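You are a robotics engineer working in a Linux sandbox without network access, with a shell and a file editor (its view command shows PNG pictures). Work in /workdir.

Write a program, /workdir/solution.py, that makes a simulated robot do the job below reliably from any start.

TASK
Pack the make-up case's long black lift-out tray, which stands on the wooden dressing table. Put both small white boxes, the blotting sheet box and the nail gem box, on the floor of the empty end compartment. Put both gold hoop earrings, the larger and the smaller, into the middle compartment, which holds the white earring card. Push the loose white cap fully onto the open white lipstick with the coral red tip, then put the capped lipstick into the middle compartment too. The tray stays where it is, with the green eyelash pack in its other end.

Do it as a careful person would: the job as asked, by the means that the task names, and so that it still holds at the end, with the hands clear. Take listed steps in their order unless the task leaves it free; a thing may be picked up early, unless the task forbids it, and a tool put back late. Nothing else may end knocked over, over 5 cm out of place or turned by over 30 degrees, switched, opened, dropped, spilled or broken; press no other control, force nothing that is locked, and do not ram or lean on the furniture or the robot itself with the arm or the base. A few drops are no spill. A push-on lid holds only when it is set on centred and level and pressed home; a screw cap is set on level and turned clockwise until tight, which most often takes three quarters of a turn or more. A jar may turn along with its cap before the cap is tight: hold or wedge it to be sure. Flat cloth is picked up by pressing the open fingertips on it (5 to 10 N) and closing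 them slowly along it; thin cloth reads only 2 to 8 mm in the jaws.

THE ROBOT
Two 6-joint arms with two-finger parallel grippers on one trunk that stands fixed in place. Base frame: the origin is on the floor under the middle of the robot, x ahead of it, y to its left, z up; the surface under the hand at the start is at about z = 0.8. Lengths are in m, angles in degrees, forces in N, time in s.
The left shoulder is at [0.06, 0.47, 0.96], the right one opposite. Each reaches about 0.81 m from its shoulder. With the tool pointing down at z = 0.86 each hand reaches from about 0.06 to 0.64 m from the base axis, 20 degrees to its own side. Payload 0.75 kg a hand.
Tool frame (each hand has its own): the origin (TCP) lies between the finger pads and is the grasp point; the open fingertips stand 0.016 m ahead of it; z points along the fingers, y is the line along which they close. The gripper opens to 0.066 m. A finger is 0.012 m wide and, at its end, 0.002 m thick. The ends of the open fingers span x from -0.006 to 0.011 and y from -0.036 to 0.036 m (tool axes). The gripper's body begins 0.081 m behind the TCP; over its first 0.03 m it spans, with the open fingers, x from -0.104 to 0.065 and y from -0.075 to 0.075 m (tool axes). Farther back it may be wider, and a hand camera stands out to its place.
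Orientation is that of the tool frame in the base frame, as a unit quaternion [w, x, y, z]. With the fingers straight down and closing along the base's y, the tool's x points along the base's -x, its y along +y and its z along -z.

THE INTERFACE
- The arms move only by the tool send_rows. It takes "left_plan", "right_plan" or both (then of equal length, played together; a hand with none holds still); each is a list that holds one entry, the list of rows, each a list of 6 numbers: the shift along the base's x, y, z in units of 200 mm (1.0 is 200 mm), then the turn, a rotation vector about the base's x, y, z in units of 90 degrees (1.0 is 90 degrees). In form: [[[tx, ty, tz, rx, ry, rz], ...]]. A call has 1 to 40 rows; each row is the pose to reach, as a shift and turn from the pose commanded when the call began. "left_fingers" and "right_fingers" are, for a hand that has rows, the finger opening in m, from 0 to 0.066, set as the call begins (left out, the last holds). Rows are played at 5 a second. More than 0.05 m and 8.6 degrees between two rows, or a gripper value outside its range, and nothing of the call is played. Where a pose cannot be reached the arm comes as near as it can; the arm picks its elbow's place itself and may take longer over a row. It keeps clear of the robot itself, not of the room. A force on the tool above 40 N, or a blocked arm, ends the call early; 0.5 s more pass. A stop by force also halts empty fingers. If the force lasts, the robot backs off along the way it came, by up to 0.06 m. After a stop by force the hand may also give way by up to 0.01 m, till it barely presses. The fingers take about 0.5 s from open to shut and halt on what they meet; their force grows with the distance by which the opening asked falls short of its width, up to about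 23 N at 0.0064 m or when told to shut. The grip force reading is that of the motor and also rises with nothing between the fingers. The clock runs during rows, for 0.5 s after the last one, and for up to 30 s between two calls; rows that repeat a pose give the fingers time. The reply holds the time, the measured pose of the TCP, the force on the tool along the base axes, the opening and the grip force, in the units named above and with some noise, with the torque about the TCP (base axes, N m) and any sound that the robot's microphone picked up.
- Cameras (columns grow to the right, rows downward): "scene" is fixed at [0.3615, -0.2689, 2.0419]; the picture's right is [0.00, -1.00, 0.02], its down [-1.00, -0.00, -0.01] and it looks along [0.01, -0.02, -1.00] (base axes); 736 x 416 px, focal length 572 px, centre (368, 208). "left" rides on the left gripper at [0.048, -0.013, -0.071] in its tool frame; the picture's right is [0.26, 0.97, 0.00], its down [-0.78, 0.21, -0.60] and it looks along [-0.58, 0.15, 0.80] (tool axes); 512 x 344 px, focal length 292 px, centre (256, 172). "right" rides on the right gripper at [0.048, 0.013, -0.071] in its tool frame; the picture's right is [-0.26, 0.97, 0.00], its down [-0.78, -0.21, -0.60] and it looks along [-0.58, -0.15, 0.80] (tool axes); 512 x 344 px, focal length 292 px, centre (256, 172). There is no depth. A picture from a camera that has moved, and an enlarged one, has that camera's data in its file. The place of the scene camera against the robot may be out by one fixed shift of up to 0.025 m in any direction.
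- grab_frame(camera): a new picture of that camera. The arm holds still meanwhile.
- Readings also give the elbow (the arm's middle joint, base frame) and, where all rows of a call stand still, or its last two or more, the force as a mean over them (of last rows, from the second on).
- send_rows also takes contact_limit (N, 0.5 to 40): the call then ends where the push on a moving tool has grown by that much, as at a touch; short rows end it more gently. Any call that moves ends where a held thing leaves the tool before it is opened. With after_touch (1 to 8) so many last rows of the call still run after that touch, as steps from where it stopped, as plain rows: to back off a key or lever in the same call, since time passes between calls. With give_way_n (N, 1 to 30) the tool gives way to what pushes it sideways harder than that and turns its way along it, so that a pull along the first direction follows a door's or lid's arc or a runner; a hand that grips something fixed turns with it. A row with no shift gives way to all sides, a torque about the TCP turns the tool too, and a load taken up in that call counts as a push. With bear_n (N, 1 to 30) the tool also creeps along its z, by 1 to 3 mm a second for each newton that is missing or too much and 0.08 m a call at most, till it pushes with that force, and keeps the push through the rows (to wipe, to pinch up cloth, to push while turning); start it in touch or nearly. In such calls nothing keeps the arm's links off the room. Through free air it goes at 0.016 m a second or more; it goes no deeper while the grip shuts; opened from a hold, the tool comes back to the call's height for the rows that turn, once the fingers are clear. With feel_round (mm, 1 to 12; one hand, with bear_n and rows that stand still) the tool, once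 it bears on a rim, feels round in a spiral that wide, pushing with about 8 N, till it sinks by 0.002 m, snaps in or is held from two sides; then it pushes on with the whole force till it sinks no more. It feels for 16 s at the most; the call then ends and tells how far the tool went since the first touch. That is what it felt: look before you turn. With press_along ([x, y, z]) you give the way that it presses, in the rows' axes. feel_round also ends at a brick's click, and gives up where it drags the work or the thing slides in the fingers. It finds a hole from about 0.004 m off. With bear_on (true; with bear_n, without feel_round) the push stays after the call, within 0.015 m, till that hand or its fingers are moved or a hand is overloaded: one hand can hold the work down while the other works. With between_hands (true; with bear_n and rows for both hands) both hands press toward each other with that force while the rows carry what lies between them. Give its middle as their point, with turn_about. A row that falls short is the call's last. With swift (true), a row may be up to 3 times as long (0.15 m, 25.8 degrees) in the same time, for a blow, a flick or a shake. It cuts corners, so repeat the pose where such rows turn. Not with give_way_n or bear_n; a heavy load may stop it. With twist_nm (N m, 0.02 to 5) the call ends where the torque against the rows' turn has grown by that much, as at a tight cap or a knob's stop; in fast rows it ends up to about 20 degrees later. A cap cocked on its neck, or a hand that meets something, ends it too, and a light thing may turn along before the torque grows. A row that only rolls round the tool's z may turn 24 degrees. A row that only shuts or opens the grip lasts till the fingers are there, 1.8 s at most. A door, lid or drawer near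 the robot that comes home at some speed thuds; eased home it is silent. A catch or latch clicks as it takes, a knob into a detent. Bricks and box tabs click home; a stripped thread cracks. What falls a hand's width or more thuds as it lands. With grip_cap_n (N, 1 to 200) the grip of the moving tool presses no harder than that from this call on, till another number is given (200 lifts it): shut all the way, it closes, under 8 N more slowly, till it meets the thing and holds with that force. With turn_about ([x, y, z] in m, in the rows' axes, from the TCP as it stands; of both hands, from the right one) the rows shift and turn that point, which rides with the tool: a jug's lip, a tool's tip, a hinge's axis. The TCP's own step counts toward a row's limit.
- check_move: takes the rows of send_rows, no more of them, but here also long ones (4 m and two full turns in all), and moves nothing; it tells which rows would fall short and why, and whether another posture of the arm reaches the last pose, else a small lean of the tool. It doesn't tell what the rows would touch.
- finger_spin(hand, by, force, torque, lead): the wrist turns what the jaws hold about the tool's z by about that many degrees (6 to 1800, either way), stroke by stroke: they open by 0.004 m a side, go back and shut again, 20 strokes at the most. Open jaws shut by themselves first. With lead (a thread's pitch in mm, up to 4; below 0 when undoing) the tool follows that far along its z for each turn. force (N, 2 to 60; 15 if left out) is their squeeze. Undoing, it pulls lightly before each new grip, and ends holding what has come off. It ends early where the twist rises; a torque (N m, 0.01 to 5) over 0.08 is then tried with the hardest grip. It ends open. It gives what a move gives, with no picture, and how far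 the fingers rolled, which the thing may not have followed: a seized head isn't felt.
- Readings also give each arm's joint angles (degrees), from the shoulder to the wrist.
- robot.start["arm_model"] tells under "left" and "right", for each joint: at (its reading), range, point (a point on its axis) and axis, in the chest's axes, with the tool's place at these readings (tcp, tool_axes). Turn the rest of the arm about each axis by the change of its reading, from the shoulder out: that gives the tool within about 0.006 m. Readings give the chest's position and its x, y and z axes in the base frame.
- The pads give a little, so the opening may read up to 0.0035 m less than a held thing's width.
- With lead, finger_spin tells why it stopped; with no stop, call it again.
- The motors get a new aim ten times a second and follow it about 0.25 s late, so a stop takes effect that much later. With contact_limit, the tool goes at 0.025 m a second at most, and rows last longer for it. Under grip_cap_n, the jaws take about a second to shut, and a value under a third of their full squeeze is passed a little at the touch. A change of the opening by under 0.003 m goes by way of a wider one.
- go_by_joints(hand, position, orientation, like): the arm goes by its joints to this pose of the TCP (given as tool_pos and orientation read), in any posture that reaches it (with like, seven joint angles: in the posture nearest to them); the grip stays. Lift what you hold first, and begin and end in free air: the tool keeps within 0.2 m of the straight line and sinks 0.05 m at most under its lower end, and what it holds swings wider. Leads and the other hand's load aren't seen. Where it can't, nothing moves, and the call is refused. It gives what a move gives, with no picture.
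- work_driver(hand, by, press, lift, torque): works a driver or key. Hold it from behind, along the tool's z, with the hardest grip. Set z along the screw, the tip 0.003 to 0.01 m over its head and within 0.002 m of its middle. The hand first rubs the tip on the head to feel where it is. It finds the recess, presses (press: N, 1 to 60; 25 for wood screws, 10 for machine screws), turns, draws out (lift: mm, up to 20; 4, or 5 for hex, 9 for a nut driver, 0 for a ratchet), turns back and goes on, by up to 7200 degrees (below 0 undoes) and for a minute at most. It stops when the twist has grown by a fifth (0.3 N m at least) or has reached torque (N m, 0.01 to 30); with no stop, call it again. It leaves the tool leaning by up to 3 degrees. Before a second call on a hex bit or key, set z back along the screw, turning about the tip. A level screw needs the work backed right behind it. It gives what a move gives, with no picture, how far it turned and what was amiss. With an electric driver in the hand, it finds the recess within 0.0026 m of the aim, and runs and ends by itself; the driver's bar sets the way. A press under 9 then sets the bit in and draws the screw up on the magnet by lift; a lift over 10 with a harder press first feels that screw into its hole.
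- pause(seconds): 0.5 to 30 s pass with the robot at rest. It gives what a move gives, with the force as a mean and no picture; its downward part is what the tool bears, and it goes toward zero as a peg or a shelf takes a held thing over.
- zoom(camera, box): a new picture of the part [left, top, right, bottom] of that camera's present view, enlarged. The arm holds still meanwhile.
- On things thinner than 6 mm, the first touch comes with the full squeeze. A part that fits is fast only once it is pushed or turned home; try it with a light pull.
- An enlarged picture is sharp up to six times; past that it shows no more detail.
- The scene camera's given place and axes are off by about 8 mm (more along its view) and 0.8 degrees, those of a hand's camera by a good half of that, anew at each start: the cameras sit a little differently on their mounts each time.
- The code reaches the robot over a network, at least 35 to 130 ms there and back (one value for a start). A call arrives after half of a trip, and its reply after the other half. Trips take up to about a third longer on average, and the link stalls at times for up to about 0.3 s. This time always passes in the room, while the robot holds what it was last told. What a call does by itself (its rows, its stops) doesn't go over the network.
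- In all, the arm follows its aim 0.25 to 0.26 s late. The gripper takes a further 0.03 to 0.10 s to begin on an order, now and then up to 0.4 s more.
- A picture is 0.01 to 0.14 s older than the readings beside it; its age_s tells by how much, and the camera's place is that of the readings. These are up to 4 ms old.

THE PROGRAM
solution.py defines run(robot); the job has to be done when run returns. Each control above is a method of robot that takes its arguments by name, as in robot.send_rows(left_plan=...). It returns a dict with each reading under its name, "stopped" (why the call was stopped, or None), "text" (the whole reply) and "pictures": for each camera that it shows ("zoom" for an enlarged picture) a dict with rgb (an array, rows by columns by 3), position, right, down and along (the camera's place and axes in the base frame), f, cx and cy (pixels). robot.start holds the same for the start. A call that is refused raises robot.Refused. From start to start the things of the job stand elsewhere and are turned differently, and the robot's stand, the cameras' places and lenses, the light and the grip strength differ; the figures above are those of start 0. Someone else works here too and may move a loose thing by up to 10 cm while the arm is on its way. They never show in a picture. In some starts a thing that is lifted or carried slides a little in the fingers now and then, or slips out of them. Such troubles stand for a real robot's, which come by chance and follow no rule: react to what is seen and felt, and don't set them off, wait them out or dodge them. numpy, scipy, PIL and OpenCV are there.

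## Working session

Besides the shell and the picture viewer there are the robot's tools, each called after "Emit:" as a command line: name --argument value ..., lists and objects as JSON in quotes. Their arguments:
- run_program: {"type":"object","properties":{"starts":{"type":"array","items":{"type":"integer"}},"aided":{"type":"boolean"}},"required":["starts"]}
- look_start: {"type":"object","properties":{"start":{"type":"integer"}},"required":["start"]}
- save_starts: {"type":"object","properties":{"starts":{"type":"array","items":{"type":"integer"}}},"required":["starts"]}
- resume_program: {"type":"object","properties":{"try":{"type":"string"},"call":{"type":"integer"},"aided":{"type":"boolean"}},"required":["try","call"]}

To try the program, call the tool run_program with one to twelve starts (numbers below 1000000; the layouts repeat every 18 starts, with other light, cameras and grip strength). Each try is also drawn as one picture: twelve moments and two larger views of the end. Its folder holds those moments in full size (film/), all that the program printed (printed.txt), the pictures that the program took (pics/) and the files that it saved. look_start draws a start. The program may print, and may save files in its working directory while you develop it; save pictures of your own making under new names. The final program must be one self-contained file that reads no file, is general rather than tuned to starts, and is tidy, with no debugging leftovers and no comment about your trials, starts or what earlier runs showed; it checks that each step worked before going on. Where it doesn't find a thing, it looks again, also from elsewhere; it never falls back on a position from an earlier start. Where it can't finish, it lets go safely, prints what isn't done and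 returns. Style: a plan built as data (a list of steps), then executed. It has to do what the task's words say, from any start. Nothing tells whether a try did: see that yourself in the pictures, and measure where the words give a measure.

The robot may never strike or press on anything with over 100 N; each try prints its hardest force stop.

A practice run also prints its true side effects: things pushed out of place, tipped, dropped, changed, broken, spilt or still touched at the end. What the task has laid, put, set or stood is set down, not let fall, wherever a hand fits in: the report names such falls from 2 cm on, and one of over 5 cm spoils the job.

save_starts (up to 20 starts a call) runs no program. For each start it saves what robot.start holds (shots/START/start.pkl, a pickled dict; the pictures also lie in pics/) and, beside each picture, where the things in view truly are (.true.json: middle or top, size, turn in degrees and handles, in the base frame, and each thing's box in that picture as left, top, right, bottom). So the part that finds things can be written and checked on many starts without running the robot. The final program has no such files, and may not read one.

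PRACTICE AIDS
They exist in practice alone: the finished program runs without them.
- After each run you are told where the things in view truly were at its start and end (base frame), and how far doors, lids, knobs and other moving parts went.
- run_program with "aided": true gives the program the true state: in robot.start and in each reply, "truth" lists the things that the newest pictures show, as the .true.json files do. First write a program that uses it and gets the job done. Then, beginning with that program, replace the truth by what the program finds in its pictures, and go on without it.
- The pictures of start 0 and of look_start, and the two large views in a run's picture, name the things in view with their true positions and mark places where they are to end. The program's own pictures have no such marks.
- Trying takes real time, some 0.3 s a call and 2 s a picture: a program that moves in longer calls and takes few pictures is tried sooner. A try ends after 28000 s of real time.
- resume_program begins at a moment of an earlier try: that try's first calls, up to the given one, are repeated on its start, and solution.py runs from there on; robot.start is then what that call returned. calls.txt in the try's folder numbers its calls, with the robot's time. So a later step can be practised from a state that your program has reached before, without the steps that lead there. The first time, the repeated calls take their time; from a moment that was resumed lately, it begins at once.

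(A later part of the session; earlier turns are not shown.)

```bash
cd /workdir/dev; cat p5_job.py
```

```text
# ----------------------------------------------------------------------------- handling

@dataclass
class Grasp:
    """How a thing is taken: the hand's poses on it, and the turns that leave it the same.

    The openings are those to come down over it, to hold it and to let it go. The hand looks
    a last time from its hover above the grip, and aims deeper than the grip to touch the table.
    """
    grips: np.ndarray
    spins: np.ndarray
    opening: float
    width: float
    release: float
    hover: float
    deeper: float = 0.0

    @property
    def ajar(self):
        return (self.width + self.release) / 2


TILTS = np.arange(-35, 36, 5) * DEG
FROM_ABOVE = DOWN @ turn(1, TILTS)
ON_THE_TIPS = shift(z=0.005 * np.abs(np.sin(TILTS))) @ FROM_ABOVE
GRASPS = {
    BOX_SHAPE: Grasp(shift(z=0.009) @ FROM_ABOVE, turn(2, [0, np.pi]), OPEN, BOX[1], 0.054, 0.04),
    HOOP_SHAPE: Grasp(products(shift(y=[HOOP_RADIUS, -HOOP_RADIUS]), ON_THE_TIPS), YAWS,
                      0.022, 0.0, 0.014, 0.03, deeper=0.003),
    CAP_SHAPE: Grasp(shift(z=0.024) @ FROM_ABOVE, YAWS, 0.045, 2 * CAP_RADIUS, 0.045, 0.04),
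    CAPPED_SHAPE: Grasp(shift(z=0.036) @ FROM_ABOVE, YAWS, 0.045, 2 * CAP_RADIUS, 0.04, 0.055),
}
LIFT = 0.095
SLIDES = np.diag([0.003, 0.0004, 0.003, 1 * DEG, 5 * DEG, 1 * DEG])


class Hands(Workplace):
    """Picking things up and setting them down. Goals are poses relative to a thing, their site."""

    def __init__(self, robot):
        super().__init__(robot)
        self.origin = None

    def expect(self, thing, arm, least=0.5):
        """Make sure that a thing is where it was, and learn its place better."""
        middle = thing.place() + [0, 0, thing.shape.size[2] / 2]
        if not thing.observe(self.look(arm, middle if thing.shape.size[0] < 0.03 else None), least):
            raise Trouble(f"the {thing.name} isn't seen where it was")

    def choose(self, thing, site, goals, penalties=0.0):
        """The best arm, spin and grip for bringing a thing to one of the goals, or None."""
        grasp, blocks = GRASPS[thing.shape], self.obstacles(thing, site)
        costs = []
        for arm in self.arms:
            taking, leaving = (
                strain(arm.chain, products(poses, grasp.grips), opening, blocks, LIFT).reshape(len(poses), -1)
                for poses, opening in ((thing.pose() @ grasp.spins, grasp.opening),
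                                       (site.pose() @ goals, grasp.ajar)))
            costs.append(taking + (leaving.T + penalties).min(1) + 0.3 * (not arm.calibrated))
        if np.isinf(np.min(costs)):
            return None
        which, spin, grip = np.unravel_index(np.argmin(costs), np.shape(costs))
        return self.arms[which], grasp.spins[spin], grasp.grips[grip]

    def pick_up(self, thing, choice):
        """Take a thing as chosen and lift it above the others. Gives the arm."""
        if choice is None:
            raise Trouble(f"no hand can take the {thing.name} to its place")
        (arm, spin, grip), grasp = choice, GRASPS[thing.shape]

        def at(height):
            return shift(z=height) @ thing.pose() @ spin @ grip

        self.calibrate(arm)
        self.travel(arm, at(LIFT))
        self.expect(thing, arm)
        arm.slide(at(grasp.hover))
        self.expect(thing, arm)
        arm.set_fingers(grasp.opening)
        if arm.lower(at(-grasp.deeper)) > 0.005 + grasp.deeper:
            raise Trouble(f"the fingers met something on the way down to the {thing.name}")
        arm.set_fingers(0)
        self.origin = arm.pose()
        miss = untwist(inverse(arm.pose()) @ at(0)) * [1, 0, 1, 0, 1, 0]
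        arm.held, arm.hold = thing, twist(miss) @ inverse(grip)
        if abs(arm.opening - grasp.width) > 0.005:
            self.let_go(arm)
            raise Trouble(f"the fingers missed the {thing.name}")
        self.rise(arm, LIFT)
        self.check_hold(arm)
        return arm

    def rise(self, arm, height):
        if reason := arm.slide(shift(z=height) @ arm.pose()):
            raise Trouble(reason)

    def check_hold(self, arm):
        """Make sure that the hand still has its thing, and learn how that has slid."""
        picture = self.hand_picture(arm, shot(self.robot, arm.side))
        shape = arm.held.shape.held_at(arm.hold)
        best = picture.fit(shape, arm.pose(), SLIDES)
        if best.quality < 0.8:
            for guess in 1.5 * picture.random.standard_normal((40, 6)):
                sighting = picture.fit(shape, arm.pose(), SLIDES, guess)
                if sighting.quality > best.quality + 0.05:
                    best = sighting
        if best.quality < 0.4 or arm.opening < GRASPS[arm.held.shape].width - 0.006:
            raise Trouble(f"the {arm.held.name} isn't in the hand as it was")
        arm.hold = inverse(arm.pose()) @ best.pose @ arm.hold

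    def best_goal(self, arm, site, goals, penalties=0.0):
        """The goal that suits the hand best, as it holds its thing now."""
        costs = penalties + strain(arm.chain, site.pose() @ goals @ inverse(arm.hold),
                                   GRASPS[arm.held.shape].ajar, self.obstacles(arm.held, site), LIFT)
        if np.isinf(costs.min()):
            raise Trouble(f"the hand can't bring the {arm.held.name} to its place")
        return goals[np.argmin(costs + 0.02 * np.abs(arm.chain.joints(
            site.pose() @ goals @ inverse(arm.hold)) - arm.q).max(1))]

    def put_in_tray(self, thing, goals, penalties=0.0):
        """Bring a thing to the best of these goals in the tray."""
        arm = self.pick_up(thing, self.choose(thing, self.tray, goals, penalties))
        goal = self.best_goal(arm, self.tray, goals, penalties)

        def at(height):
            return shift(z=height) @ self.tray.pose() @ goal @ inverse(arm.hold)

        self.travel(arm, at(LIFT))
        self.check_hold(arm)
        arm.slide(at(TRAY_HEIGHT + 0.008))
        arm.settle(at(TRAY_HEIGHT + 0.008), 0.0015)
        if arm.lower(at(-0.001)) > 0.007:
            raise Trouble(f"the {thing.name} met something on the way into the tray")
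        self.let_go(arm)
        self.tray.loosen(0.0005)

    def let_go(self, arm):
        """Open the fingers, note where their thing was left, and draw the hand up."""
        thing = arm.held
        arm.set_fingers(GRASPS[thing.shape].release)
        self.note_loss(arm)
        self.rise(arm, LIFT)
        arm.set_fingers(OPEN)

    def note_loss(self, arm):
        pose = arm.pose() @ arm.hold
        place = place_of(pose)
        arm.held.assume(shift(*place[:2], self.ground(place)) @ turn(2, yaw_of(pose)), 0.004)
        arm.held = None

    def recover(self):
        """Put back what a hand holds, and bring both hands up and open."""
        for arm in self.arms:
            if arm.held and arm.opening < max(GRASPS[arm.held.shape].width - 0.006, 0.0):
                self.note_loss(arm)
            height = TABLE + LIFT - (arm.pose() @ arm.hold if arm.held else arm.pose())[2, 3]
            if height > 0.01:
                self.rise(arm, height)
            if arm.held:
                self.travel(arm, shift(z=LIFT) @ self.origin)
                arm.slide(shift(z=0.07) @ self.origin)
                arm.lower(self.origin)
                self.let_go(arm)
            elif arm.opening < OPEN - 0.004:
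                arm.set_fingers(OPEN)


# ----------------------------------------------------------------------------- the job

END, MIDDLE = -COMPARTMENT_PITCH, 0.0
FLOOR_LEVEL = FLOOR - TABLE
BOTH_WAYS = turn(2, [0, np.pi])


class Job(Hands):
    """The steps of the job, and what has to be seen after each."""

    def __init__(self, robot):
        super().__init__(robot)
        self.fast = False

    def in_tray(self, thing):
        """A thing's pose relative to the tray."""
        return inverse(self.tray.pose()) @ thing.pose()

    def lies_in(self, thing, compartment):
        corners = transform(self.in_tray(thing), thing.shape.vertices)[:, :2] - [compartment, 0]
        return bool(np.all(np.abs(corners) < COMPARTMENT / 2 + 0.006))

    def askew(self, box):
        """The angle between a box's long side and the tray's."""
        return np.arcsin(abs(self.in_tray(box)[1, 0]))

    def measure(self, compartment):
        """Learn the tray's place afresh from straight above a compartment."""
        top = self.tray.pose() @ shift(compartment)
        floor, shun = transform(top, rectangle(COMPARTMENT * 0.95, FLOOR_LEVEL, 2)), []
        self.tray.loosen(0.003)
        for _ in range(4):
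            poses = products(top, shift(*grid([-0.03, 0, 0.03], [-0.03, 0, 0.03])),
                             views(np.zeros(3), [0.17]))
            arm = self.go_and_see(self.arms, poses, floor, shun)
            shun.append(arm.q)
            if self.tray.observe(self.look(arm), 0.45):
                return
        raise Trouble("the tray isn't seen where it was")

    def put_box(self, box, across):
        """Put a box lengthwise into the end compartment, by way of the middle one if need be."""
        goals = shift(END, across, FLOOR_LEVEL) @ BOTH_WAYS
        if self.choose(box, self.tray, goals) is None and not self.lies_in(box, MIDDLE):
            goals = products(shift(*grid([-0.006, 0.006], [-0.01, 0.01], [FLOOR_LEVEL])), BOTH_WAYS)
        self.put_in_tray(box, goals)

    def put_first_box(self, box):
        self.measure(END)
        far_side = np.sign(self.tray.pose()[0, 1])
        self.put_box(box, far_side * 0.012)

    def first_box_is_in(self, box):
        return self.lies_in(box, END) and self.askew(box) < 25 * DEG

    def push_box_aside(self, box):
        """Push a box against the nearer side of the tray with the shut fingers."""
        self.measure(END)
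        along, across = place_of(self.in_tray(box))[:2]
        side, height = np.sign(across), 0.008
        reach = BOX[1] / 2 + FINGER_END + FINGER_TAPER * (BOX[2] - height)
        start = across - side * (reach + 0.007 + 0.02 * self.askew(box))
        end = side * (COMPARTMENT[1] / 2 - BOX[1] / 2 - reach)
        hands = products(shift(along, start, FLOOR_LEVEL + height), BOTH_WAYS, FROM_ABOVE)
        costs = np.array([strain(arm.chain, self.tray.pose() @ hands, 0.0, self.obstacles(box), LIFT)
                          for arm in self.arms])
        if np.isinf(costs.min()):
            raise Trouble(f"the fingers don't fit behind the {box.name}")
        which, best = np.unravel_index(costs.argmin(), costs.shape)
        arm = self.arms[which]

        def at(way, height=0.0):
            return self.tray.pose() @ shift(0, way, height) @ hands[best]

        self.calibrate(arm)
        self.travel(arm, at(0, LIFT))
        arm.set_fingers(0)
        arm.slide(at(0, TRAY_HEIGHT))
        if arm.lower(at(0)) > 0.006:
            raise Trouble(f"the fingers met something behind the {box.name}")
        arm.slide(at(end - start), 0.1)
        arm.slide(at(end - start - side * 0.006), 0.3)
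        box.assume(self.tray.pose() @ shift(along, end + side * reach, FLOOR_LEVEL), 0.004)
        self.tray.loosen(0.001)
        self.rise(arm, LIFT)
        arm.set_fingers(OPEN)

    def box_is_aside(self, box):
        gap = (COMPARTMENT[1] - BOX[1]) / 2 - abs(self.in_tray(box)[1, 3])
        return self.lies_in(box, END) and gap < 0.003 and self.askew(box) < 6 * DEG

    def put_second_box(self, box):
        """Put it where one finger is as far from the first box as the other is from the rim."""
        across = self.in_tray(self.things["first box"])[1, 3]
        inner = abs(across) - BOX[1] / 2 - FINGER_TAPER * BOX[2]
        outer = -COMPARTMENT[1] / 2 + FINGER_TAPER * (TRAY_HEIGHT - FLOOR_LEVEL)
        self.put_box(box, np.sign(across) * (inner + outer) / 2)

    def second_box_is_in(self, box):
        return self.lies_in(box, END)

    def card_side(self):
        return np.sign(self.in_tray(self.card)[1, 3])

    def hoops_in_tray(self):
        return [place_of(self.in_tray(thing))[:2] for thing in self.things.values()
                if thing.shape is HOOP_SHAPE and self.lies_in(thing, MIDDLE)]

    def put_hoop(self, hoop):
        """Lay it on the card's side of the middle compartment, not quite on the other hoop."""
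        places = shift(*grid([-0.012, 0.012], [-0.024, 0, 0.024], [FLOOR_LEVEL + 0.005]))
        goals = products(places, YAWS)
        penalties = 1 - self.card_side() * goals[:, 1, 3] / 0.024
        for other in self.hoops_in_tray():
            penalties += 5 * (norm(goals[:, :2, 3] - other) < 0.018)
        self.put_in_tray(hoop, goals, penalties)

    def is_in_the_middle(self, thing):
        return self.lies_in(thing, MIDDLE)

    def put_cap_on(self, lipstick):
        """Lower the cap over the lipstick, press it home and try it with a light pull."""
        cap, goals = self.things["cap"], YAWS
        self.search(cap)
        arm = self.pick_up(cap, self.choose(cap, lipstick, shift(z=BASE_HEIGHT) @ goals))

        def at(height):
            return shift(z=height) @ lipstick.pose() @ goal @ inverse(arm.hold)

        for looks_left in (2, 1, 0):
            goal = shift(z=-BASE_HEIGHT) @ self.best_goal(arm, lipstick, shift(z=BASE_HEIGHT) @ goals)
            self.travel(arm, at(LIFT) @ shift(y=0.022))
            if lipstick.observe(self.look(arm, lipstick.place() + [0, 0, 0.04]), 0.5):
                break
            if not looks_left:
                raise Trouble("the lipstick isn't seen past the cap")
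            self.search(lipstick)
        self.check_hold(arm)
        arm.slide(at(LIFT), 0.3)
        arm.slide(at(BULLET_TOP + 0.008), 0.3)
        self.expect(lipstick, arm, 0.35)
        arm.settle(at(BULLET_TOP + 0.008), 0.0007)
        arm.lower(at(SLEEVE_TOP + 0.005))
        arm.settle(at(SLEEVE_TOP + 0.005), 0.0007, 0.003)
        if arm.lower(at(BASE_HEIGHT - 0.001)) > 0.006:
            raise Trouble("the cap doesn't go down over the lipstick")
        for force in (12, 20, 28):
            arm.press(force)
            self.rise(arm, 0.014)
            picture = self.look(arm, lipstick.place() + [0, 0, 0.04])
            sleeve = transform(lipstick.pose(), circle(0.002, BASE_HEIGHT + 0.004, 4))
            tints = picture.sample(picture.tint(GOLD), picture.pixels(transform(inverse(picture.locate()), sleeve)))
            self.fast = not np.nanmean(tints) > 2.0
            arm.lower(at(BASE_HEIGHT - 0.001))
            if self.fast:
                break
        else:
            raise Trouble("the cap doesn't hold on the lipstick")
        self.let_go(arm)
        cap.foot, lipstick.shape = None, CAPPED_SHAPE
        lipstick.loosen(0.002)

    def is_capped(self, lipstick):
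        return lipstick.shape is CAPPED_SHAPE

    def put_lipstick(self, lipstick):
        """Stand it on the bare floor of the middle compartment, clear of the card and the hoops."""
        places = shift(*grid([-0.024, 0, 0.024], [-0.038, -0.028, 0.028, 0.038], [FLOOR_LEVEL]))
        goals = products(places, YAWS)
        gaps = [self.card.block(0).distance(place_of(self.tray.pose() @ goals))]
        gaps += [np.abs(norm(goals[:, :2, 3] - hoop) - HOOP_RADIUS) for hoop in self.hoops_in_tray()]
        self.put_in_tray(lipstick, goals, (np.maximum(0.026 - np.min(gaps, 0), 0) / 0.005) ** 2)


@dataclass
class Step:
    """A step is done when its thing is found by eye and passes the check."""
    text: str
    thing: str
    action: callable
    check: callable


PLAN = [
    Step("put the first box into the end compartment", "first box",
         Job.put_first_box, Job.first_box_is_in),
    Step("push the first box aside", "first box", Job.push_box_aside, Job.box_is_aside),
    Step("put the second box into the end compartment", "second box",
         Job.put_second_box, Job.second_box_is_in),
    Step("put the first hoop into the middle compartment", "first hoop",
         Job.put_hoop, Job.is_in_the_middle),
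    Step("put the second hoop into the middle compartment", "second hoop",
         Job.put_hoop, Job.is_in_the_middle),
    Step("push the cap onto the lipstick", "lipstick", Job.put_cap_on, Job.is_capped),
    Step("put the capped lipstick into the middle compartment", "lipstick",
         Job.put_lipstick, Job.is_in_the_middle),
]
TRIES = 4


def carry_out(job, step):
    """Look and act in turn till a step is seen to be done. Tells whether it is."""
    thing = job.things[step.thing]
    for tries_left in range(TRIES, -1, -1):
        try:
            job.search(thing)
            if step.check(job, thing):
                return True
            if tries_left:
                step.action(job, thing)
        except Trouble as trouble:
            print(f"While trying to {step.text}: {trouble}.")
            job.recover()
    return False


def run(robot):
    job = Job(robot)
    job.find_tray()
    for thing in job.things.values():
        job.search(thing)
    for index, step in enumerate(PLAN):
        if not carry_out(job, step):
            print("Not done:", "; ".join(step.text for step in PLAN[index:]))
            break
    else:
        print("The tray is packed.")
    for arm in job.arms:
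        job.park(arm)
```

```bash
cd /workdir/dev; cat hook.py hook2.py; cat off.py sh.py truth.py; ls /workdir /workdir/runs 2>/dev/null | head -60
```

```text
import pickle, time, os
class Proxy:
    def __init__(s,robot):
        s.r=robot; s.start=robot.start; s.Refused=robot.Refused; s.log=[('start',{},robot.start)]; s.T={}; s.t=0; s.n=0; s.note(robot.start)
    def note(s,r):
        s.t=r.get('time',s.t)
        for t in r.get('truth',[]): s.T[t['name'] if t['name']!='hoop earring' else 'hoop%d'%round(t['size'][0]*1000)]=t
    def __getattr__(s,n):
        def f(**k):
            r=getattr(s.r,n)(**k); s.n+=1; s.note(r)
            if 'pictures' in r and r['pictures']:
                s.log.append((n,k,dict(r,pictures={c:dict(d,rgb=cv2.imencode('.jpg',d['rgb'][...,::-1],[1,97])[1]) for c,d in r['pictures'].items()})))
            else: s.log.append((n,k,r))
            if r['stopped']: dbg('STOP',r['stopped'])
            for l in r.get('text','').split('\n'):
                if 'sound' in l.lower() or 'heard' in l.lower() or 'click' in l.lower(): dbg('SOUND',l)
            return r
        return f
PX=None
def dbg(*a):
    with open('debug.txt','a') as f: print('[%d %.0f]'%(PX.n,PX.t),*a,file=f)
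def mm(v): return (np.array(v)*1e3).round(1)
def overlay(pic,shape,pose,name):
    im=pic.rgb.clip(0,255).astype('u1')[...,::-1].copy(); im[pic.hidden>0,0]=120
    for u in pic.pixels(transform(pic.seen_from(pose),pic.outline(shape,pose)[0])):
        if abs(u).max()<5000: cv2.circle(im,(int(u[0]*16),int(u[1]*16)),8,(0,255,0),-1,cv2.LINE_AA,4)
    cv2.putText(im,name,(3,14),0,.5,(0,255,255),1); cv2.imwrite('ov_%04d_%s.jpg'%(PX.n,name.split(' q')[0].replace(' ','_')),im)
_fit=Picture.fit
def fit(s,*a,**k):
    r=_fit(s,*a,**k); Picture.last=r; return r
Picture.fit=fit
_obs=Thing.observe
def observe(s,pic,least=0.55,guess=None):
    b=pic.seen_from(s.pose()); r=_obs(s,pic,least,guess); g=Picture.last
    dbg('  obs',pic.camera,s.name,'OK' if r else 'NO','%.2f/%.2f'%(g.matched,g.in_view),'moved',mm(place_of(inverse(b)@pic.seen_from(s.pose()))),'at',mm(s.place()))
    if s.name not in('tray','earring card') or not r: overlay(pic,s.shape,s.pose() if r else g.pose,'%s q%.2f'%(s.name,g.quality))
    return r
Thing.observe=observe
def traced(cls,*names):
    for n in names:
        def w(s,*a,_f=getattr(cls,n),_n=n,**k):
            dbg(_n,*[getattr(x,'name',getattr(x,'side',x if isinstance(x,str) else '')) for x in a])
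            try: return _f(s,*a,**k)
            except Trouble as e: dbg('TROUBLE in',_n,e); raise
        setattr(cls,n,w)
traced(Workplace,'survey','find_tray','calibrate_fingers','search')
def hooked(main):
    def run(robot):
        global PX
        PX=robot=Proxy(robot); np.set_printoptions(precision=2,suppress=True,linewidth=170); t0=time.process_time()
        try: main(robot)
        finally: pickle.dump(robot.log,open('log.pkl','wb')); dbg('cpu',time.process_time()-t0)
    return run

TN={'first box':['blotting sheet box','nail gem box'],'second box':['blotting sheet box','nail gem box'],'first hoop':['hoop60','hoop62'],'second hoop':['hoop60','hoop62'],'cap':['lipstick cap'],'lipstick':['lipstick'],'tray':['lift-out tray'],'earring card':['earring card']}
def truth_of(name,place):
    c=[PX.T[n] for n in TN[name] if n in PX.T]
    return min(c,key=lambda t: norm(np.array(t['centre'][:2])-place[:2])) if c else None
def tdiff(name,pose,h=0):
    p=transform(pose,np.array([[0,0,h]]))[0]; t=truth_of(name,p)
    return '' if t is None else 'err %s tyaw %.1f yaw %.1f'%(mm(p-t['centre']),t.get('yaw',0),yaw_of(pose)/DEG)
def observe(s,pic,least=0.55,guess=None):
    b=pic.seen_from(s.pose()); r=_obs(s,pic,least,guess); g=Picture.last
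    dbg('  obs',pic.camera,s.name,'OK' if r else 'NO','%.2f/%.2f'%(g.matched,g.in_view),'moved',mm(place_of(inverse(b)@pic.seen_from(s.pose()))),'at',mm(s.place()),tdiff(s.name,s.pose(),s.shape.size[2]/2))
    if s.name!='earring card' or not r: overlay(pic,s.shape,s.pose() if r else g.pose,'%s q%.2f'%(s.name,g.quality))
    return r
Thing.observe=observe
def wrap(cls,name,after):
    f=getattr(cls,name)
    def w(s,*a,**k):
        r=f(s,*a,**k); after(s,r,*a,**k); return r
    setattr(cls,name,w)
def missed(tag):
    def f(arm,r,pose,*a,**k): d=difference(pose,arm.pose()); dbg('   ',tag,mm(d[:3]),(d[3:]/DEG).round(1),'z',mm(arm.pose()[2,3]),'F',arm.reply[arm.side+'_contact_force'])
    return f
wrap(Arm,'lower',missed('lower')); wrap(Arm,'settle',missed('settle'))
wrap(Arm,'set_fingers',lambda a,r,o: dbg('    fingers',o,'->',a.opening,'z',mm(a.pose()[2,3])))
wrap(Arm,'press',lambda a,r,f: dbg('    press',f,mm(place_of(a.pose())),'F',a.reply[a.side+'_contact_force']))
wrap(Hands,'choose',lambda s,r,t,*a: dbg('  choose',t.name,r and (r[0].side,'lean %.0f'%(lean_of(r[2])/DEG),r[0].chain.joints(t.pose()@r[1]@r[2])/DEG)))
wrap(Job,'lies_in',lambda s,r,t,c: dbg('  in',t.name,r,mm(place_of(s.in_tray(t))),'%.1f'%(yaw_of(s.in_tray(t))/DEG)))
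wrap(Workplace,'hand_picture',lambda s,r,*a: setattr(Picture,'latest',r))
wrap(Workplace,'sightings',lambda s,r,t,p,*a: dbg('  sightings',t.name,p[0].camera,[('%.2f/%.2f'%(g.matched,g.in_view),*mm(place_of(g.pose)).round().tolist()) for _,g in r[:4]]))
_ch=Hands.check_hold
def check_hold(s,arm):
    h=arm.hold
    try: _ch(s,arm)
    finally:
        pic=Picture.latest; sh=arm.held.shape.held_at(arm.hold); g=_fit(pic,sh,arm.pose(),SLIDES*.01); d=untwist(arm.hold@inverse(h))
        dbg('  held',arm.held.name,'%.2f/%.2f'%(g.matched,g.in_view),'slid',mm(d[:3]),(d[3:]/DEG).round(1),'open',arm.opening,tdiff(arm.held.name,arm.pose()@arm.hold,arm.held.shape.size[2]/2))
        overlay(pic,sh,arm.pose(),'held q%.2f'%g.quality)
Hands.check_hold=check_hold
traced(Hands,'pick_up','put_in_tray','recover','let_go'); traced(Job,'measure')
_co=carry_out
def carry_out(job,step):
    dbg('=== STEP',step.text); r=_co(job,step); dbg('=== done' if r else '=== FAILED'); return r
_print=print
def print(*a,**k):
    _print(*a,**k)
    if 'file' not in k: dbg('PRINT',*a)
run=hooked(run)
_look=Workplace.hand_picture
def hand_picture(s,arm,data,q=None):
    p=_look(s,arm,data,q)
    if data is not arm.first_picture and q is None:
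        PX.log[-1][1]['meta']=dict(cam=p.locate(),hand=arm.pose(),opening=arm.opening,hold=arm.hold,held=arm.held and arm.held.name,things={t.name:t.pose() for t in [s.tray,s.card,*s.things.values()] if t.known},case=s.case,truth=dict(PX.T))
    return p
Workplace.hand_picture=hand_picture
"""offline helpers: load parts, replay logged pictures"""
from scipy.optimize import least_squares
import sys,pickle,time,glob; sys.path.insert(0,'/workdir/dev')
exec(''.join(open(f'/workdir/dev/{p}.py').read() for p in('p1_kin','p2_arm','p3_see','p4_world')))
np.set_printoptions(precision=2,suppress=True,linewidth=190)
def tname(t): return t['name'] if t['name']!='hoop earring' else 'hoop%d'%round(t['size'][0]*1000)
def tpose(t,z=TABLE): return shift(t['centre'][0],t['centre'][1],z)@turn(2,t['yaw']*DEG)
def loadrun(run):
    L=pickle.load(open(f'/workdir/runs/{run}/log.pkl','rb')); T={}; P=[]; tag=''; last=L[0][2]
    for n,k,r,*_ in L:
        for t in r.get('truth',[]): T.setdefault(tname(t),t)
        if n=='tag': tag=k
        if 'left_opening' in r: last=r
        if n in('grab_frame','zoom'): P.append((tag,k['camera'],n=='zoom',list(r['pictures'].values())[0],last))
    class R: start=L[0][2]
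    return R,T,P
def draw(pic,shape,pose,im=None,col=(0,255,0)):
    if im is None:
        im=pic.rgb.clip(0,255).astype('u1')[...,::-1].copy(); im[pic.hidden>0,0]=120
    pts=pic.outline(shape,pose)[0] if shape.solids else shape.probes.mean(1)
    for u in pic.pixels(transform(pic.seen_from(pose),pts)):
        if abs(u).max()<5000: cv2.circle(im,(int(u[0]*16),int(u[1]*16)),8,col,-1,cv2.LINE_AA,4)
    return im
def sheet(ims,n,name='/tmp/m1.png',size=(512,344)):
    ims=[cv2.resize(i,size,interpolation=cv2.INTER_AREA) for i in ims]; ims+=[ims[0]*0]*(-len(ims)%n)
    cv2.imwrite(name,np.vstack([np.hstack(ims[i:i+n]) for i in range(0,len(ims),n)]))
def handpic(arm,data,opening=None):
    q=arm.chain.joints(camera_pose(data)@inverse(arm.given_mount))
    p=Picture(arm.side,data,lambda: arm.pose(q)@arm.mount()); p.q=q
    if opening is not None:
        for sd in(1,-1): p.hide(arm.pose(q),finger_body(opening,sd,[0,.06]))
    return p
def scenepic(est,data):
    g=camera_pose(data); return Picture('scene',data,lambda: g@twist(est['scene']))
def fitfingers(a,D):
    pic=Picture(a.side,dict(D[0],rgb=np.max([d['rgb'] for d in D],0)),a.mount); N=np.diag(np.r_[[.0001]*3,[.1*DEG]*3]**2); pr=lambda: inverse(a.mount())
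    for i in range(3):
        s=pic.track(fingers_shape(OPEN),np.eye(4),np.linalg.cholesky(a.estimate.doubt(pr,[a.side],N)))
        if s.matched>.6: a.estimate.update(pr,[a.side],N,pic.seen_from(s.pose),s.covariance); return
    print('no fingers')
SH={'blotting sheet box':BOX_SHAPE,'nail gem box':BOX_SHAPE,'hoop60':HOOP_SHAPE,'hoop62':HOOP_SHAPE,'lipstick cap':CAP_SHAPE,'lipstick':LIPSTICK_SHAPE}
def calib(run,h,n=8,verbose=True):
    R,T,P=loadrun(run); est=Filter(); a=Arm(R,h,est); D=[p[3] for p in P if p[1]==h and p[0] in('cal','') and not p[2]][:n]
    if len(D)<6: return None
    tray=Thing('tray',TRAY_SHAPE,est); card=Thing('card',CARD_SHAPE,est); tray.assume(tpose(T['lift-out tray']),.02); card.assume(tpose(T['earring card'],TABLE+.003),.02)
    fitfingers(a,D); out=''
    for d in D:
        pic=handpic(a,d,OPEN); b=inverse(tray.pose())@a.pose(pic.q); ok=tray.observe(pic); pic.blocks=tray_walls(tray.pose()); ok2=card.observe(pic)
        out+=' %.2f/%.2f:%.1f'%(tray.sighting.quality,card.sighting.quality,norm(difference(b,inverse(tray.pose())@a.pose(pic.q))[:3])*1e3)
    if verbose: print(run,h,out)
    return a,tray,card,T,P
def logpics(run):
    L=pickle.load(open(f'/workdir/runs/{run}/log.pkl','rb')); P={}
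    for i,(n,k,r) in enumerate(L):
        if n in('grab_frame','zoom'):
            d=dict(list(r['pictures'].values())[0]); d['rgb']=cv2.imdecode(d['rgb'],1)[...,::-1].copy(); d['camera']=k['camera']; d['meta']=k.get('meta'); d['truth']=r.get('truth'); P[i]=d
    return P
def metapic(d,hide_held=False):
    m=d['meta']; p=Picture(d['camera'],d,lambda: m['cam'],.002)
    for sd in(1,-1): p.hide(m['hand'],finger_body(m['opening'],sd,[0,.06]))
    p.blocks=tray_walls(m['things']['tray']@shift(z=-TRIM_HEIGHT/2)); return p
import sys,cv2,glob,numpy as np
run=sys.argv[1]; cols=int(sys.argv[2]); ims=[]
for n in sys.argv[3:]:
    f=sorted(glob.glob(f'/workdir/runs/{run}/ov_{int(n):04d}_*'))
    if f: im=cv2.imread(f[-1])
    else:
        from off import logpics
        if 'P' not in globals(): P=logpics(run)
        im=P[int(n)]['rgb'][...,::-1].copy()
    im=cv2.resize(im,(480,322),interpolation=cv2.INTER_AREA); cv2.putText(im,n,(3,316),0,.5,(255,255,0),1); ims.append(im)
ims+=[ims[0]*0]*(-len(ims)%cols)
cv2.imwrite('/tmp/s.png',np.vstack([np.hstack(ims[i:i+cols]) for i in range(0,len(ims),cols)]))
import json,pickle,numpy as np
def layout(s):
    T={}
    for c in ('scene','left','right'):
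        for x in json.load(open(f'/workdir/shots/{s}/pics/000_{c}.true.json'))['things']:
            n=x['name']
            if n=='hoop earring': n='hoop%d'%round(x['size'][0]*1000)
            T[n]=x
    if 'lipstick cap' not in T: 
        l=T['make-up case left latch']['centre']; T['lipstick cap']={'centre':[l[0]-.262,l[1]-.166,.823],'yaw':0}
    c=T['lipstick cap']['centre']; T['case']={'centre':[c[0]+.402,c[1]+.168,.965],'yaw':0}
    return T
def start(s): return pickle.load(open(f'/workdir/shots/{s}/start.pkl','rb'))
/workdir:
__pycache__
dev
dev_bak1
pics
runs
shots
solution.py
start0
tools_truth.py

/workdir/runs:
002_start0
003_start0
003_start11
003_start14
004_start3
005_start0
006_start5
007_start0
008_start0
009_start30
009_start7
010_start30
010_start35
011_start0
012_start1
013_start1
```

View /workdir/start0/pics/000_scene.png

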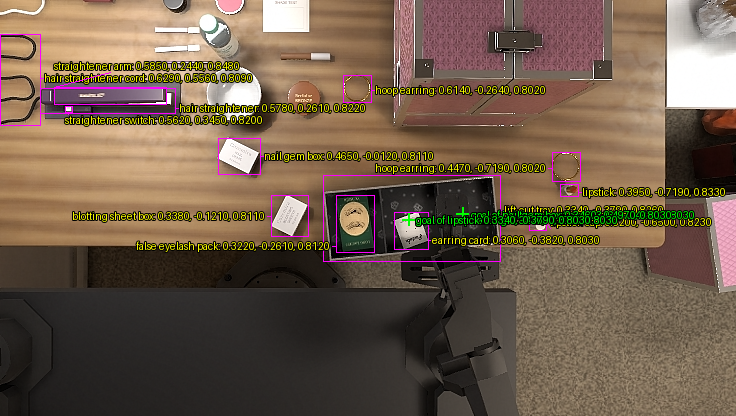

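```bash
cd /workdir/runs/013_start1; ls | head -8; sed -n '/=== STEP/,$p' debug.txt | grep -v sightings | cut -c1-170 | sed -n '1,75p'
```

```text
calls.txt
debug.txt
film
film.png
log.pkl
ov_0009_tray.jpg
ov_0043_tray.jpg
ov_0045_first_box.jpg
[77 131] === STEP put the first box into the end compartment
[77 131] search first box
[80 138]   obs left first box OK 0.81/1.00 moved [-1.   0.5 -0.2] at [421.9 453.4 800. ] err [-5.1  1.4  0. ] tyaw 64.0 yaw 64.4
[80 138]   in first box False [-437.5   27.4    0. ] 162.8
[80 138] measure 
[82 141]   obs left tray OK 0.86/0.44 moved [-1.3 -0.1 -0. ] at [331.2  25.8 800. ] err [-3.8  0.8 -0.8] tyaw -99.0 yaw -98.5
[82 141]   choose first box ('left', 'lean 0', array([ -2.28,  28.14, 104.96,   0.  ,  46.9 , -66.69]))
[82 141] put_in_tray first box 
[82 141]   choose first box ('left', 'lean 0', array([ -2.28,  28.14, 104.96,   0.  ,  46.9 , -66.69]))
[82 141] pick_up first box 
[84 145]   obs left first box OK 1.00/0.58 moved [ 0.3 -0.7 -0.4] at [422.6 453.6 800. ] err [-4.4  1.6  0. ] tyaw 64.0 yaw 64.4
[86 146]   obs left first box OK 0.99/0.74 moved [ 0.1  0.1 -0.4] at [422.7 453.7 800. ] err [-4.3  1.7  0. ] tyaw 64.0 yaw 64.3
[87 147]     fingers 0.066 -> 0.066 z 849.5
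[88 150]     lower [ 0.5 -0.7  0.2] [ 0.2 -0.1  0. ] z 809.2 F [1.4, 1.3, 5.9]
[89 152]     fingers 0 -> 0.0475 z 807.8
[91 154]   held first box 0.97/0.69 slid [-0.5  0.1  3.2] [ 1.8 -0.9 -0. ] open 0.0475 err [-3.2  2.9 -3. ] tyaw 64.0 yaw 64.3
[94 160]   held first box 0.95/0.68 slid [0.2 0.2 5.3] [-1.   0.1 -0.2] open 0.0475 err [-3.5 -0.1 -2.3] tyaw -99.0 yaw -98.7
[97 164]     settle [ 0.7 -0.8  1.2] [-0.  -0.1 -0.1] z 880.5 F [5.3, -5.6, -3.5]
[98 168]     lower [-0.4 -0.5 -0.1] [-0.4  0.   0.3] z 818.2 F [1.4, -2.0, 5.3]
[98 168] let_go left
[99 169]     fingers 0.054 -> 0.0536 z 818.2
[101 172]     fingers 0.066 -> 0.0655 z 913.2
[101 172] search first box
[103 173]   obs left first box OK 0.91/1.00 moved [ 0.2  0.1 -0. ] at [360.3 141.5 803. ] err [-4.7  0.5  0. ] tyaw -98.0 yaw 82.1
[103 173]   in first box True [-118.9   11.2    3. ] -179.3
[103 173] === done
[103 173] === STEP push the first box aside
[103 173] search first box
[105 175]   obs left first box OK 0.94/1.00 moved [ 0.2  0.1 -0. ] at [360.2 141.3 803. ] err [-4.8  0.3  0. ] tyaw -98.0 yaw 82.1
[105 175]   in first box True [-118.8   11.1    3. ] -179.3
[105 175] measure 
[107 177]   obs left tray OK 0.97/0.83 moved [-1.4  1.  -0. ] at [332.6  26.8 800. ] err [-2.4  1.8 -0.8] tyaw -99.0 yaw -98.5
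[109 180]     fingers 0 -> 0.0 z 905.4
[111 184]     lower [-0.4  1.4 -0.6] [-0.1  0.1  0.2] z 810.4 F [1.1, -1.4, 6.0]
[115 191]     fingers 0.066 -> 0.0658 z 905.8
[115 191] search first box
[117 194]   obs left first box OK 1.00/1.00 moved [ 0.2 -0.1 -0.1] at [390.5 135.2 803. ] err [-4.5  1.2  0. ] tyaw -99.0 yaw 81.3
[117 194]   in first box True [-115.8   41.2    3. ] 179.9
[117 194] === done
[117 194] === STEP put the second box into the end compartment
[117 194] search second box
[119 196]   obs left second box OK 0.99/1.00 moved [-0.1  0.2  0.1] at [304.6 293.3 800. ] err [-4.4  0.3  0. ] tyaw 160.0 yaw 160.3
[119 196]   in second box False [-259.3  -67.2    0. ] -101.1
[119 196]   choose second box ('left', 'lean 0', array([-35.72,  19.8 , 118.23,   0.  ,  41.97, -16.05]))
[119 196] put_in_tray second box 
[119 196]   choose second box ('left', 'lean 0', array([-35.72,  19.8 , 118.23,   0.  ,  41.97, -16.05]))
[119 196] pick_up second box 
[121 200]   obs left second box OK 0.97/0.61 moved [-0.2 -0.3  0.2] at [304.8 293.6 800. ] err [-4.2  0.6  0. ] tyaw 160.0 yaw 160.2
[123 201]   obs left second box OK 0.97/0.71 moved [ 0.2 -0.2 -0.1] at [305.  293.7 800. ] err [-4.   0.7  0. ] tyaw 160.0 yaw 160.1
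[124 202]     fingers 0.066 -> 0.0658 z 850.6
[125 205]     lower [-0.1  1.   0.1] [-0.   0.1 -0.1] z 809.1 F [1.4, -2.4, 6.5]
[126 206]     fingers 0 -> 0.0466 z 808.1
[128 208]   held second box 0.91/0.72 slid [-3.7  0.6  6.4] [ 0.2  0.  -0.1] open 0.0466 err [ 0.4  0.3 -3.2] tyaw 160.0 yaw -19.9
[130 212]   held second box 0.79/0.66 slid [ 2.9  0.8 -5.5] [0.6 4.5 0.7] open 0.0466 err [-3.  -0.2  1. ] tyaw 81.0 yaw -99.3
[131 215]     settle [-0.8  0.6  1.6] [-0.1  0.2 -0.3] z 873.7 F [0.7, -2.1, 5.7]
[132 218]     lower [-0.8 -1.5  3.4] [-0.7 -0.3 -0. ] z 814.6 F [-2.0, 2.7, 11.1]
[132 218] let_go left
[133 220]     fingers 0.054 -> 0.0537 z 815.0
[135 222]     fingers 0.066 -> 0.0657 z 905.0
[135 222] search second box
[137 223]   obs left second box OK 0.91/1.00 moved [ 0.8  0.2 -0.1] at [327.3 147.4 803. ] err [-3.7  0.4  0. ] tyaw 82.0 yaw 82.6
[137 223]   in second box True [-118.4  -23.1    3. ] -178.9
[137 223] === done
[137 223] === STEP put the first hoop into the middle compartment
[137 223] search first hoop
[140 229]   obs right first hoop OK 0.85/1.00 moved [ 0.3 -0.1  0. ] at [ 497.3 -337.9  800. ] err [-1.7  3.1 -1.3] tyaw -79.0 yaw -0.0
[140 229]   in first hoop False [336.3 217.2   0. ] 98.6
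[140 229]   in first hoop False [336.3 217.2   0. ] 98.6
[140 229]   in second hoop False [-203.7  160.     0. ] 98.6
[140 229] put_in_tray first hoop  
[140 229]   choose first hoop ('right', 'lean 0', array([20.29, 43.6 , 79.92, -0.  , 56.48,  5.29]))
[140 229] pick_up first hoop 
[142 232]   obs right first hoop OK 0.81/0.96 moved [ 0.4  0.7 -0.1] at [ 497.8 -337.3  800. ] err [-1.2  3.7 -1.3] tyaw -79.0 yaw -0.0
[144 234]   obs right first hoop OK 0.87/0.89 moved [-0.1 -0.  -0.1] at [ 497.6 -337.3  800. ] err [-1.4  3.7 -1.3] tyaw -79.0 yaw -0.0
[145 235]     fingers 0.022 -> 0.0221 z 829.1
```

```bash
cd /workdir/runs/013_start1; sed -n '/=== STEP/,$p' debug.txt | grep -v sightings | grep -v '  in ' | cut -c1-170 | sed -n '68,190p'
```

```text
[147 238]     fingers 0 -> 0.0036 z 797.1
[149 240]   held first hoop 0.84/0.56 slid [2.9 1.  1.1] [-0.3  1.3  0. ] open 0.0036 err [-1.1  3.8 -3.2] tyaw -84.0 yaw 14.7
[151 245]   held first hoop 0.98/0.56 slid [ 0.5  0.  -0.2] [-0.1 -0.9 -0.2] open 0.0024 err [-3.9 -0.5 -0.9] tyaw -9.0 yaw 96.6
[152 247]     settle [ 0.7  0.  -0.1] [ 0.1 -0.2  0.7] z 865.8 F [2.1, 3.2, 6.0]
[153 250] STOP stopped in row 7 (right hand): the force on the tool changed by as much as was asked; the commanded pose now lies on the row's line, as far along as the to
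[153 250]     lower [-1.2 -2.1 -1.4] [-0.5  0.3 -0.2] z 803.5 F [-4.7, -8.4, -1.7]
[153 250] let_go right
[154 251]     fingers 0.014 -> 0.0144 z 803.5
[156 254]     fingers 0.066 -> 0.066 z 900.6
[156 254] search first hoop
[159 259]   obs left first hoop OK 1.21/1.00 moved [ 1.5 -1.9  0. ] at [354.4   9.7 803. ] err [-3.6  0.7 -1.3] tyaw -10.0 yaw 0.0
[159 259] === done
[159 259] === STEP put the second hoop into the middle compartment
[159 259] search second hoop
[161 263]   obs left second hoop OK 0.91/1.00 moved [-1.   0.4 -0. ] at [521.6 205.2 800. ] err [-4.4  1.2 -1.3] tyaw -97.0 yaw 0.0
[161 263] put_in_tray second hoop  
[161 263]   choose second hoop ('left', 'lean 0', array([-26.83,  55.51,  57.53,   0.  ,  66.96, -11.83]))
[161 263] pick_up second hoop 
[163 265]   obs left second hoop OK 1.03/0.72 moved [-0.   0.1 -0. ] at [521.6 205.3 800. ] err [-4.4  1.3 -1.3] tyaw -97.0 yaw 0.0
[165 267]   obs left second hoop OK 0.99/0.88 moved [ 0.1  0.  -0. ] at [521.7 205.4 800. ] err [-4.3  1.4 -1.3] tyaw -97.0 yaw 0.0
[166 268]     fingers 0.022 -> 0.0223 z 827.3
[167 270]     lower [-0.4  1.3  1.4] [-0.2  0.3 -0. ] z 798.4 F [-3.6, -0.1, 8.1]
[168 271]     fingers 0 -> 0.0034 z 798.3
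[170 274]   held second hoop 0.91/0.61 slid [-1.1  0.8  2.5] [ 0.8 -0.1  0. ] open 0.0034 err [-3.   1.7 -3.5] tyaw -94.0 yaw -14.8
[173 281]   held second hoop 0.95/0.61 slid [ 0.3  0.3 -0.7] [ 0.3  1.  -0.2] open 0.0027 err [-5.1  0.4 -1.4] tyaw 110.0 yaw -173.7
[176 285]     settle [-0.3 -0.2 -0.2] [ 0.1  0.  -0.1] z 868.0 F [1.4, -1.9, -6.6]
[177 286] STOP stopped in row 2 (left hand): the force on the tool changed by as much as was asked; the commanded pose now lies on the row's line, as far along as the too
[177 286]     lower [ 0.  -1.4 60.9] [-0.2 -0.1  0. ] z 868.1 F [-2.2, 3.3, -1.2]
[177 286] TROUBLE in put_in_tray the second hoop met something on the way into the tray
[177 286] PRINT While trying to put the second hoop into the middle compartment: the second hoop met something on the way into the tray.
[177 286] recover
[182 298] STOP stopped in row 5 (left hand): the force on the tool changed by as much as was asked; the commanded pose now lies on the row's line, as far along as the too
[182 298]     lower [-4.7  1.  22.2] [ 0.3  1.  -0. ] z 820.5 F [-7.2, 3.7, -4.7]
[182 298] let_go left
[183 299]     fingers 0.014 -> 0.0137 z 825.7
[185 302]     fingers 0.066 -> 0.066 z 921.7
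[185 302] search second hoop
[187 304]   obs left second hoop OK 0.93/1.00 moved [-0.8  0.3 -0. ] at [517.8 210.3 800. ] err [-4.2  1.3 -1.3] tyaw -90.0 yaw 0.0
[187 304] put_in_tray second hoop  
[187 304]   choose second hoop ('left', 'lean 0', array([-26.53,  55.87,  56.84,  -0.  ,  67.28,   3.47]))
[187 304] pick_up second hoop 
[189 306]   obs left second hoop OK 1.03/0.80 moved [ 0. -0. -0.] at [517.8 210.2 800. ] err [-4.2  1.2 -1.3] tyaw -90.0 yaw 0.0
[191 308]   obs left second hoop OK 1.13/0.82 moved [ 0.  0. -0.] at [517.9 210.2 800. ] err [-4.1  1.2 -1.3] tyaw -90.0 yaw 0.0
[192 309]     fingers 0.022 -> 0.0221 z 830.5
[193 311]     lower [-0.4  0.9  1.2] [-0.1 -0.   0.1] z 798.2 F [-0.3, 0.7, 8.7]
[194 312]     fingers 0 -> 0.004 z 798.1
[196 314]   held second hoop 0.83/0.63 slid [0.3 0.6 3.5] [-0.1  1.7 -0.1] open 0.004 err [-2.9  0.9 -4. ] tyaw -93.0 yaw -30.0
[198 320]   held second hoop 0.92/0.64 slid [ 0.2 -0.2  0.7] [ 0.4 -2.5  0.2] open 0.004 err [-3.3  2.4 -3.5] tyaw 3.0 yaw 66.1
[199 322]     settle [-0.4 -0.5  1. ] [-0.2 -0.2  0.1] z 871.2 F [1.0, -2.8, 5.0]
[200 325]     lower [ 0.2 -0.2  2. ] [-0.2 -0.1 -0.1] z 811.2 F [1.1, -1.9, 5.1]
[200 325] let_go left
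[201 326]     fingers 0.014 -> 0.0141 z 811.0
[203 329]     fingers 0.066 -> 0.066 z 905.7
[203 329] search second hoop
[205 331]   obs left second hoop OK 1.13/1.00 moved [-0.7 -1.   0. ] at [358.4  35.3 803. ] err [-3.6  2.3 -4.3] tyaw 4.0 yaw -0.0
[205 331] === done
[205 331] === STEP push the cap onto the lipstick
[205 331] search lipstick
[208 337]   obs right lipstick OK 1.09/1.00 moved [-1.4  0.1 -0.1] at [ 327.9 -275.9  800. ] err [-2.1  0.1  0.5] tyaw -17.0 yaw 0.0
[208 337] search cap
[210 340]   obs right cap OK 0.92/1.00 moved [0.3 0.2 0. ] at [ 268.1 -200.4  800. ] err [-1.9 -0.4  0.3] tyaw -90.0 yaw -0.0
[210 340]   choose cap ('right', 'lean 0', array([ 52.27,  23.22, 108.92,  -0.  ,  47.86,   7.27]))
[210 340] pick_up cap 
[212 341]   obs right cap OK 0.99/1.00 moved [-0.2  0.3 -0. ] at [ 268.5 -199.9  800. ] err [-1.5  0.1  0.3] tyaw -90.0 yaw -0.0
[214 343]   obs right cap OK 0.99/1.00 moved [0.1 0.2 0.1] at [ 268.4 -199.9  800. ] err [-1.6  0.1  0.3] tyaw -90.0 yaw -0.0
[215 344]     fingers 0.045 -> 0.045 z 863.1
[216 346]     lower [ 2.6 -3.  -0.6] [ 0.  -0.  -0.2] z 823.4 F [0.4, 2.7, 6.9]
[217 348]     fingers 0 -> 0.0199 z 822.3
[219 350]   held cap 0.96/0.45 slid [-0.1  0.1  1.4] [-0.7 -0.8 -0. ] open 0.0199 err [-0.7  0.2 -1.8] tyaw -88.0 yaw 44.5
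[221 351]   obs right lipstick OK 1.01/1.00 moved [ 0.6  0.6 -0.4] at [ 329.1 -275.1  800. ] err [-0.9  0.9  0.5] tyaw -17.0 yaw 0.0
[222 351]   held cap 1.00/0.46 slid [-0.   0.   0.1] [ 0.1 -0.1 -0. ] open 0.0199 err [ 0.   1.  -2.1] tyaw -102.0 yaw 30.2
[225 354]   obs right lipstick OK 0.84/0.62 moved [ 0.2 -0.1 -0.2] at [ 329.1 -275.3  800. ] err [-0.9  0.7  0.5] tyaw -17.0 yaw 0.0
[226 356]     settle [ 0.2 -0.3  0.8] [-0.1 -0.5  0.3] z 899.5 F [1.6, -0.7, 3.8]
[227 358]     lower [-0.  -1.  -0.2] [-0.1  0.2 -0.5] z 874.2 F [1.3, 0.7, 5.8]
[231 362]     settle [-0.3  0.4 -1.9] [ 0.4  0.4 -0.6] z 872.6 F [-4.0, -0.3, 2.7]
[232 364]     lower [ 1.5 -0.1  0.9] [-0.2 -0.1  0.1] z 850.1 F [2.7, 1.4, 7.9]
[233 367] SOUND heard: snap
[233 367]     press 12 [ 329.7 -275.8  848.4] F [0.7, 0.2, 9.3]
[236 370]     lower [ 0.4 -0.5  2.2] [ 0.3  0.1 -0.6] z 851.4 F [1.1, 2.8, 5.9]
[236 370] let_go right
[237 372]     fingers 0.045 -> 0.0449 z 851.3
[239 374]     fingers 0.066 -> 0.0658 z 945.8
[239 374] search lipstick
[241 376]   obs right lipstick OK 0.77/1.00 moved [0.2 0.3 0. ] at [ 328.1 -275.8  800. ] err [-0.9  0.2  3.6] tyaw -17.0 yaw 0.0
[241 376] === done
[241 376] === STEP put the capped lipstick into the middle compartment
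[241 376] search lipstick
[243 377]   obs right lipstick OK 0.76/1.00 moved [0.  0.2 0. ] at [ 328.5 -275.8  800. ] err [-0.5  0.2  3.6] tyaw -17.0 yaw 0.0
[243 377] put_in_tray lipstick  
[243 377]   choose lipstick ('right', 'lean 0', array([ 35.82,  20.26, 110.32,  -0.  ,  49.43,   5.82]))
[243 377] pick_up lipstick 
[245 380]   obs right lipstick NO 0.49/1.00 moved [-0.  0.  0.] at [ 328.5 -275.8  800. ] err [-0.5  0.2  3.6] tyaw -17.0 yaw 0.0
[245 380] TROUBLE in pick_up the lipstick isn't seen where it was
[245 380] TROUBLE in put_in_tray the lipstick isn't seen where it was
[245 380] PRINT While trying to put the capped lipstick into the middle compartment: the lipstick isn't seen where it was.
[245 380] recover
[245 380] search lipstick
[247 381]   obs right lipstick OK 0.69/1.00 moved [-0.4  0.3  0. ] at [ 328.1 -275.6  800. ] err [-0.9  0.4  3.6] tyaw -17.0 yaw 0.0
[247 381] put_in_tray lipstick  
[247 381]   choose lipstick ('right', 'lean 0', array([ 35.89,  20.23, 110.36,  -0.  ,  49.41,   5.89]))
[247 381] pick_up lipstick 
[249 384]   obs right lipstick OK 0.51/1.00 moved [-0.2  0.   0.1] at [ 327.9 -275.6  800. ] err [-1.1  0.4  3.6] tyaw -17.0 yaw 0.0
[251 385]   obs right lipstick OK 0.50/1.00 moved [-0.2  0.1 -0. ] at [ 327.8 -275.5  800. ] err [-1.2  0.5  3.6] tyaw -17.0 yaw 0.0
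[252 387]     fingers 0.045 -> 0.0449 z 890.7
[253 389]     lower [-0.7 -1.9 -1.2] [-0.  0. -0.] z 834.8 F [1.3, 1.6, 6.7]
[254 390]     fingers 0 -> 0.0198 z 834.3
[256 392]   held lipstick 0.82/0.46 slid [ 6.   0.9 -7.5] [-0.6 -7.9  0. ] open 0.0198 err [-6.1 -1.9 10.6] tyaw -17.0 yaw 30.1
[258 397]   held lipstick 0.73/0.72 slid [0.4 0.8 4.6] [ 3.3 -5.3  1. ] open 0.0198 err [-6.9  7.3  7.7] tyaw -86.0 yaw -38.6
[261 402]     settle [-0.6 -0.2  1.5] [ 0.7  0.3 -0.2] z 894.8 F [1.8, 2.3, -5.7]
[262 404] STOP stopped in row 2 (right hand): the force on the tool changed by as much as was asked; the commanded pose now lies on the row's line, as far along as the to
[262 404]     lower [-0.3  0.2 61.5] [ 0.9  0.1 -0.2] z 893.8 F [-4.2, -2.7, -2.8]
[262 404] TROUBLE in put_in_tray the lipstick met something on the way into the tray
[262 404] PRINT While trying to put the capped lipstick into the middle compartment: the lipstick met something on the way into the tray.
[262 404] recover
[266 414]     lower [-1.3  0.9  1.2] [-0.1 -0.   0.4] z 835.5 F [1.7, 1.0, 7.3]
[266 414] let_go right
[267 415]     fingers 0.04 -> 0.0398 z 835.3
[269 418]     fingers 0.066 -> 0.0658 z 929.6
[269 418] search lipstick
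[271 419]   obs right lipstick OK 0.75/1.00 moved [-0.3  0.1 -0. ] at [ 327.8 -275.4  800. ] err [-1.2  0.6  3.6] tyaw -16.0 yaw 0.0
[271 419] put_in_tray lipstick  
[271 419]   choose lipstick ('right', 'lean 0', array([ 35.95,  20.21, 110.39,  -0.  ,  49.4 ,   5.95]))
[271 419] pick_up lipstick 
```

```bash
cd /workdir/dev; grep -m1 'STOP' ../runs/013_start1/debug.txt; python sh.py 013_start1 3 222 225 245 251 256 258 94 130 151 && echo ok
```

```text
[153 250] STOP stopped in row 7 (right hand): the force on the tool changed by as much as was asked; the commanded pose now lies on the row's line, as far along as the tool got
ok
```

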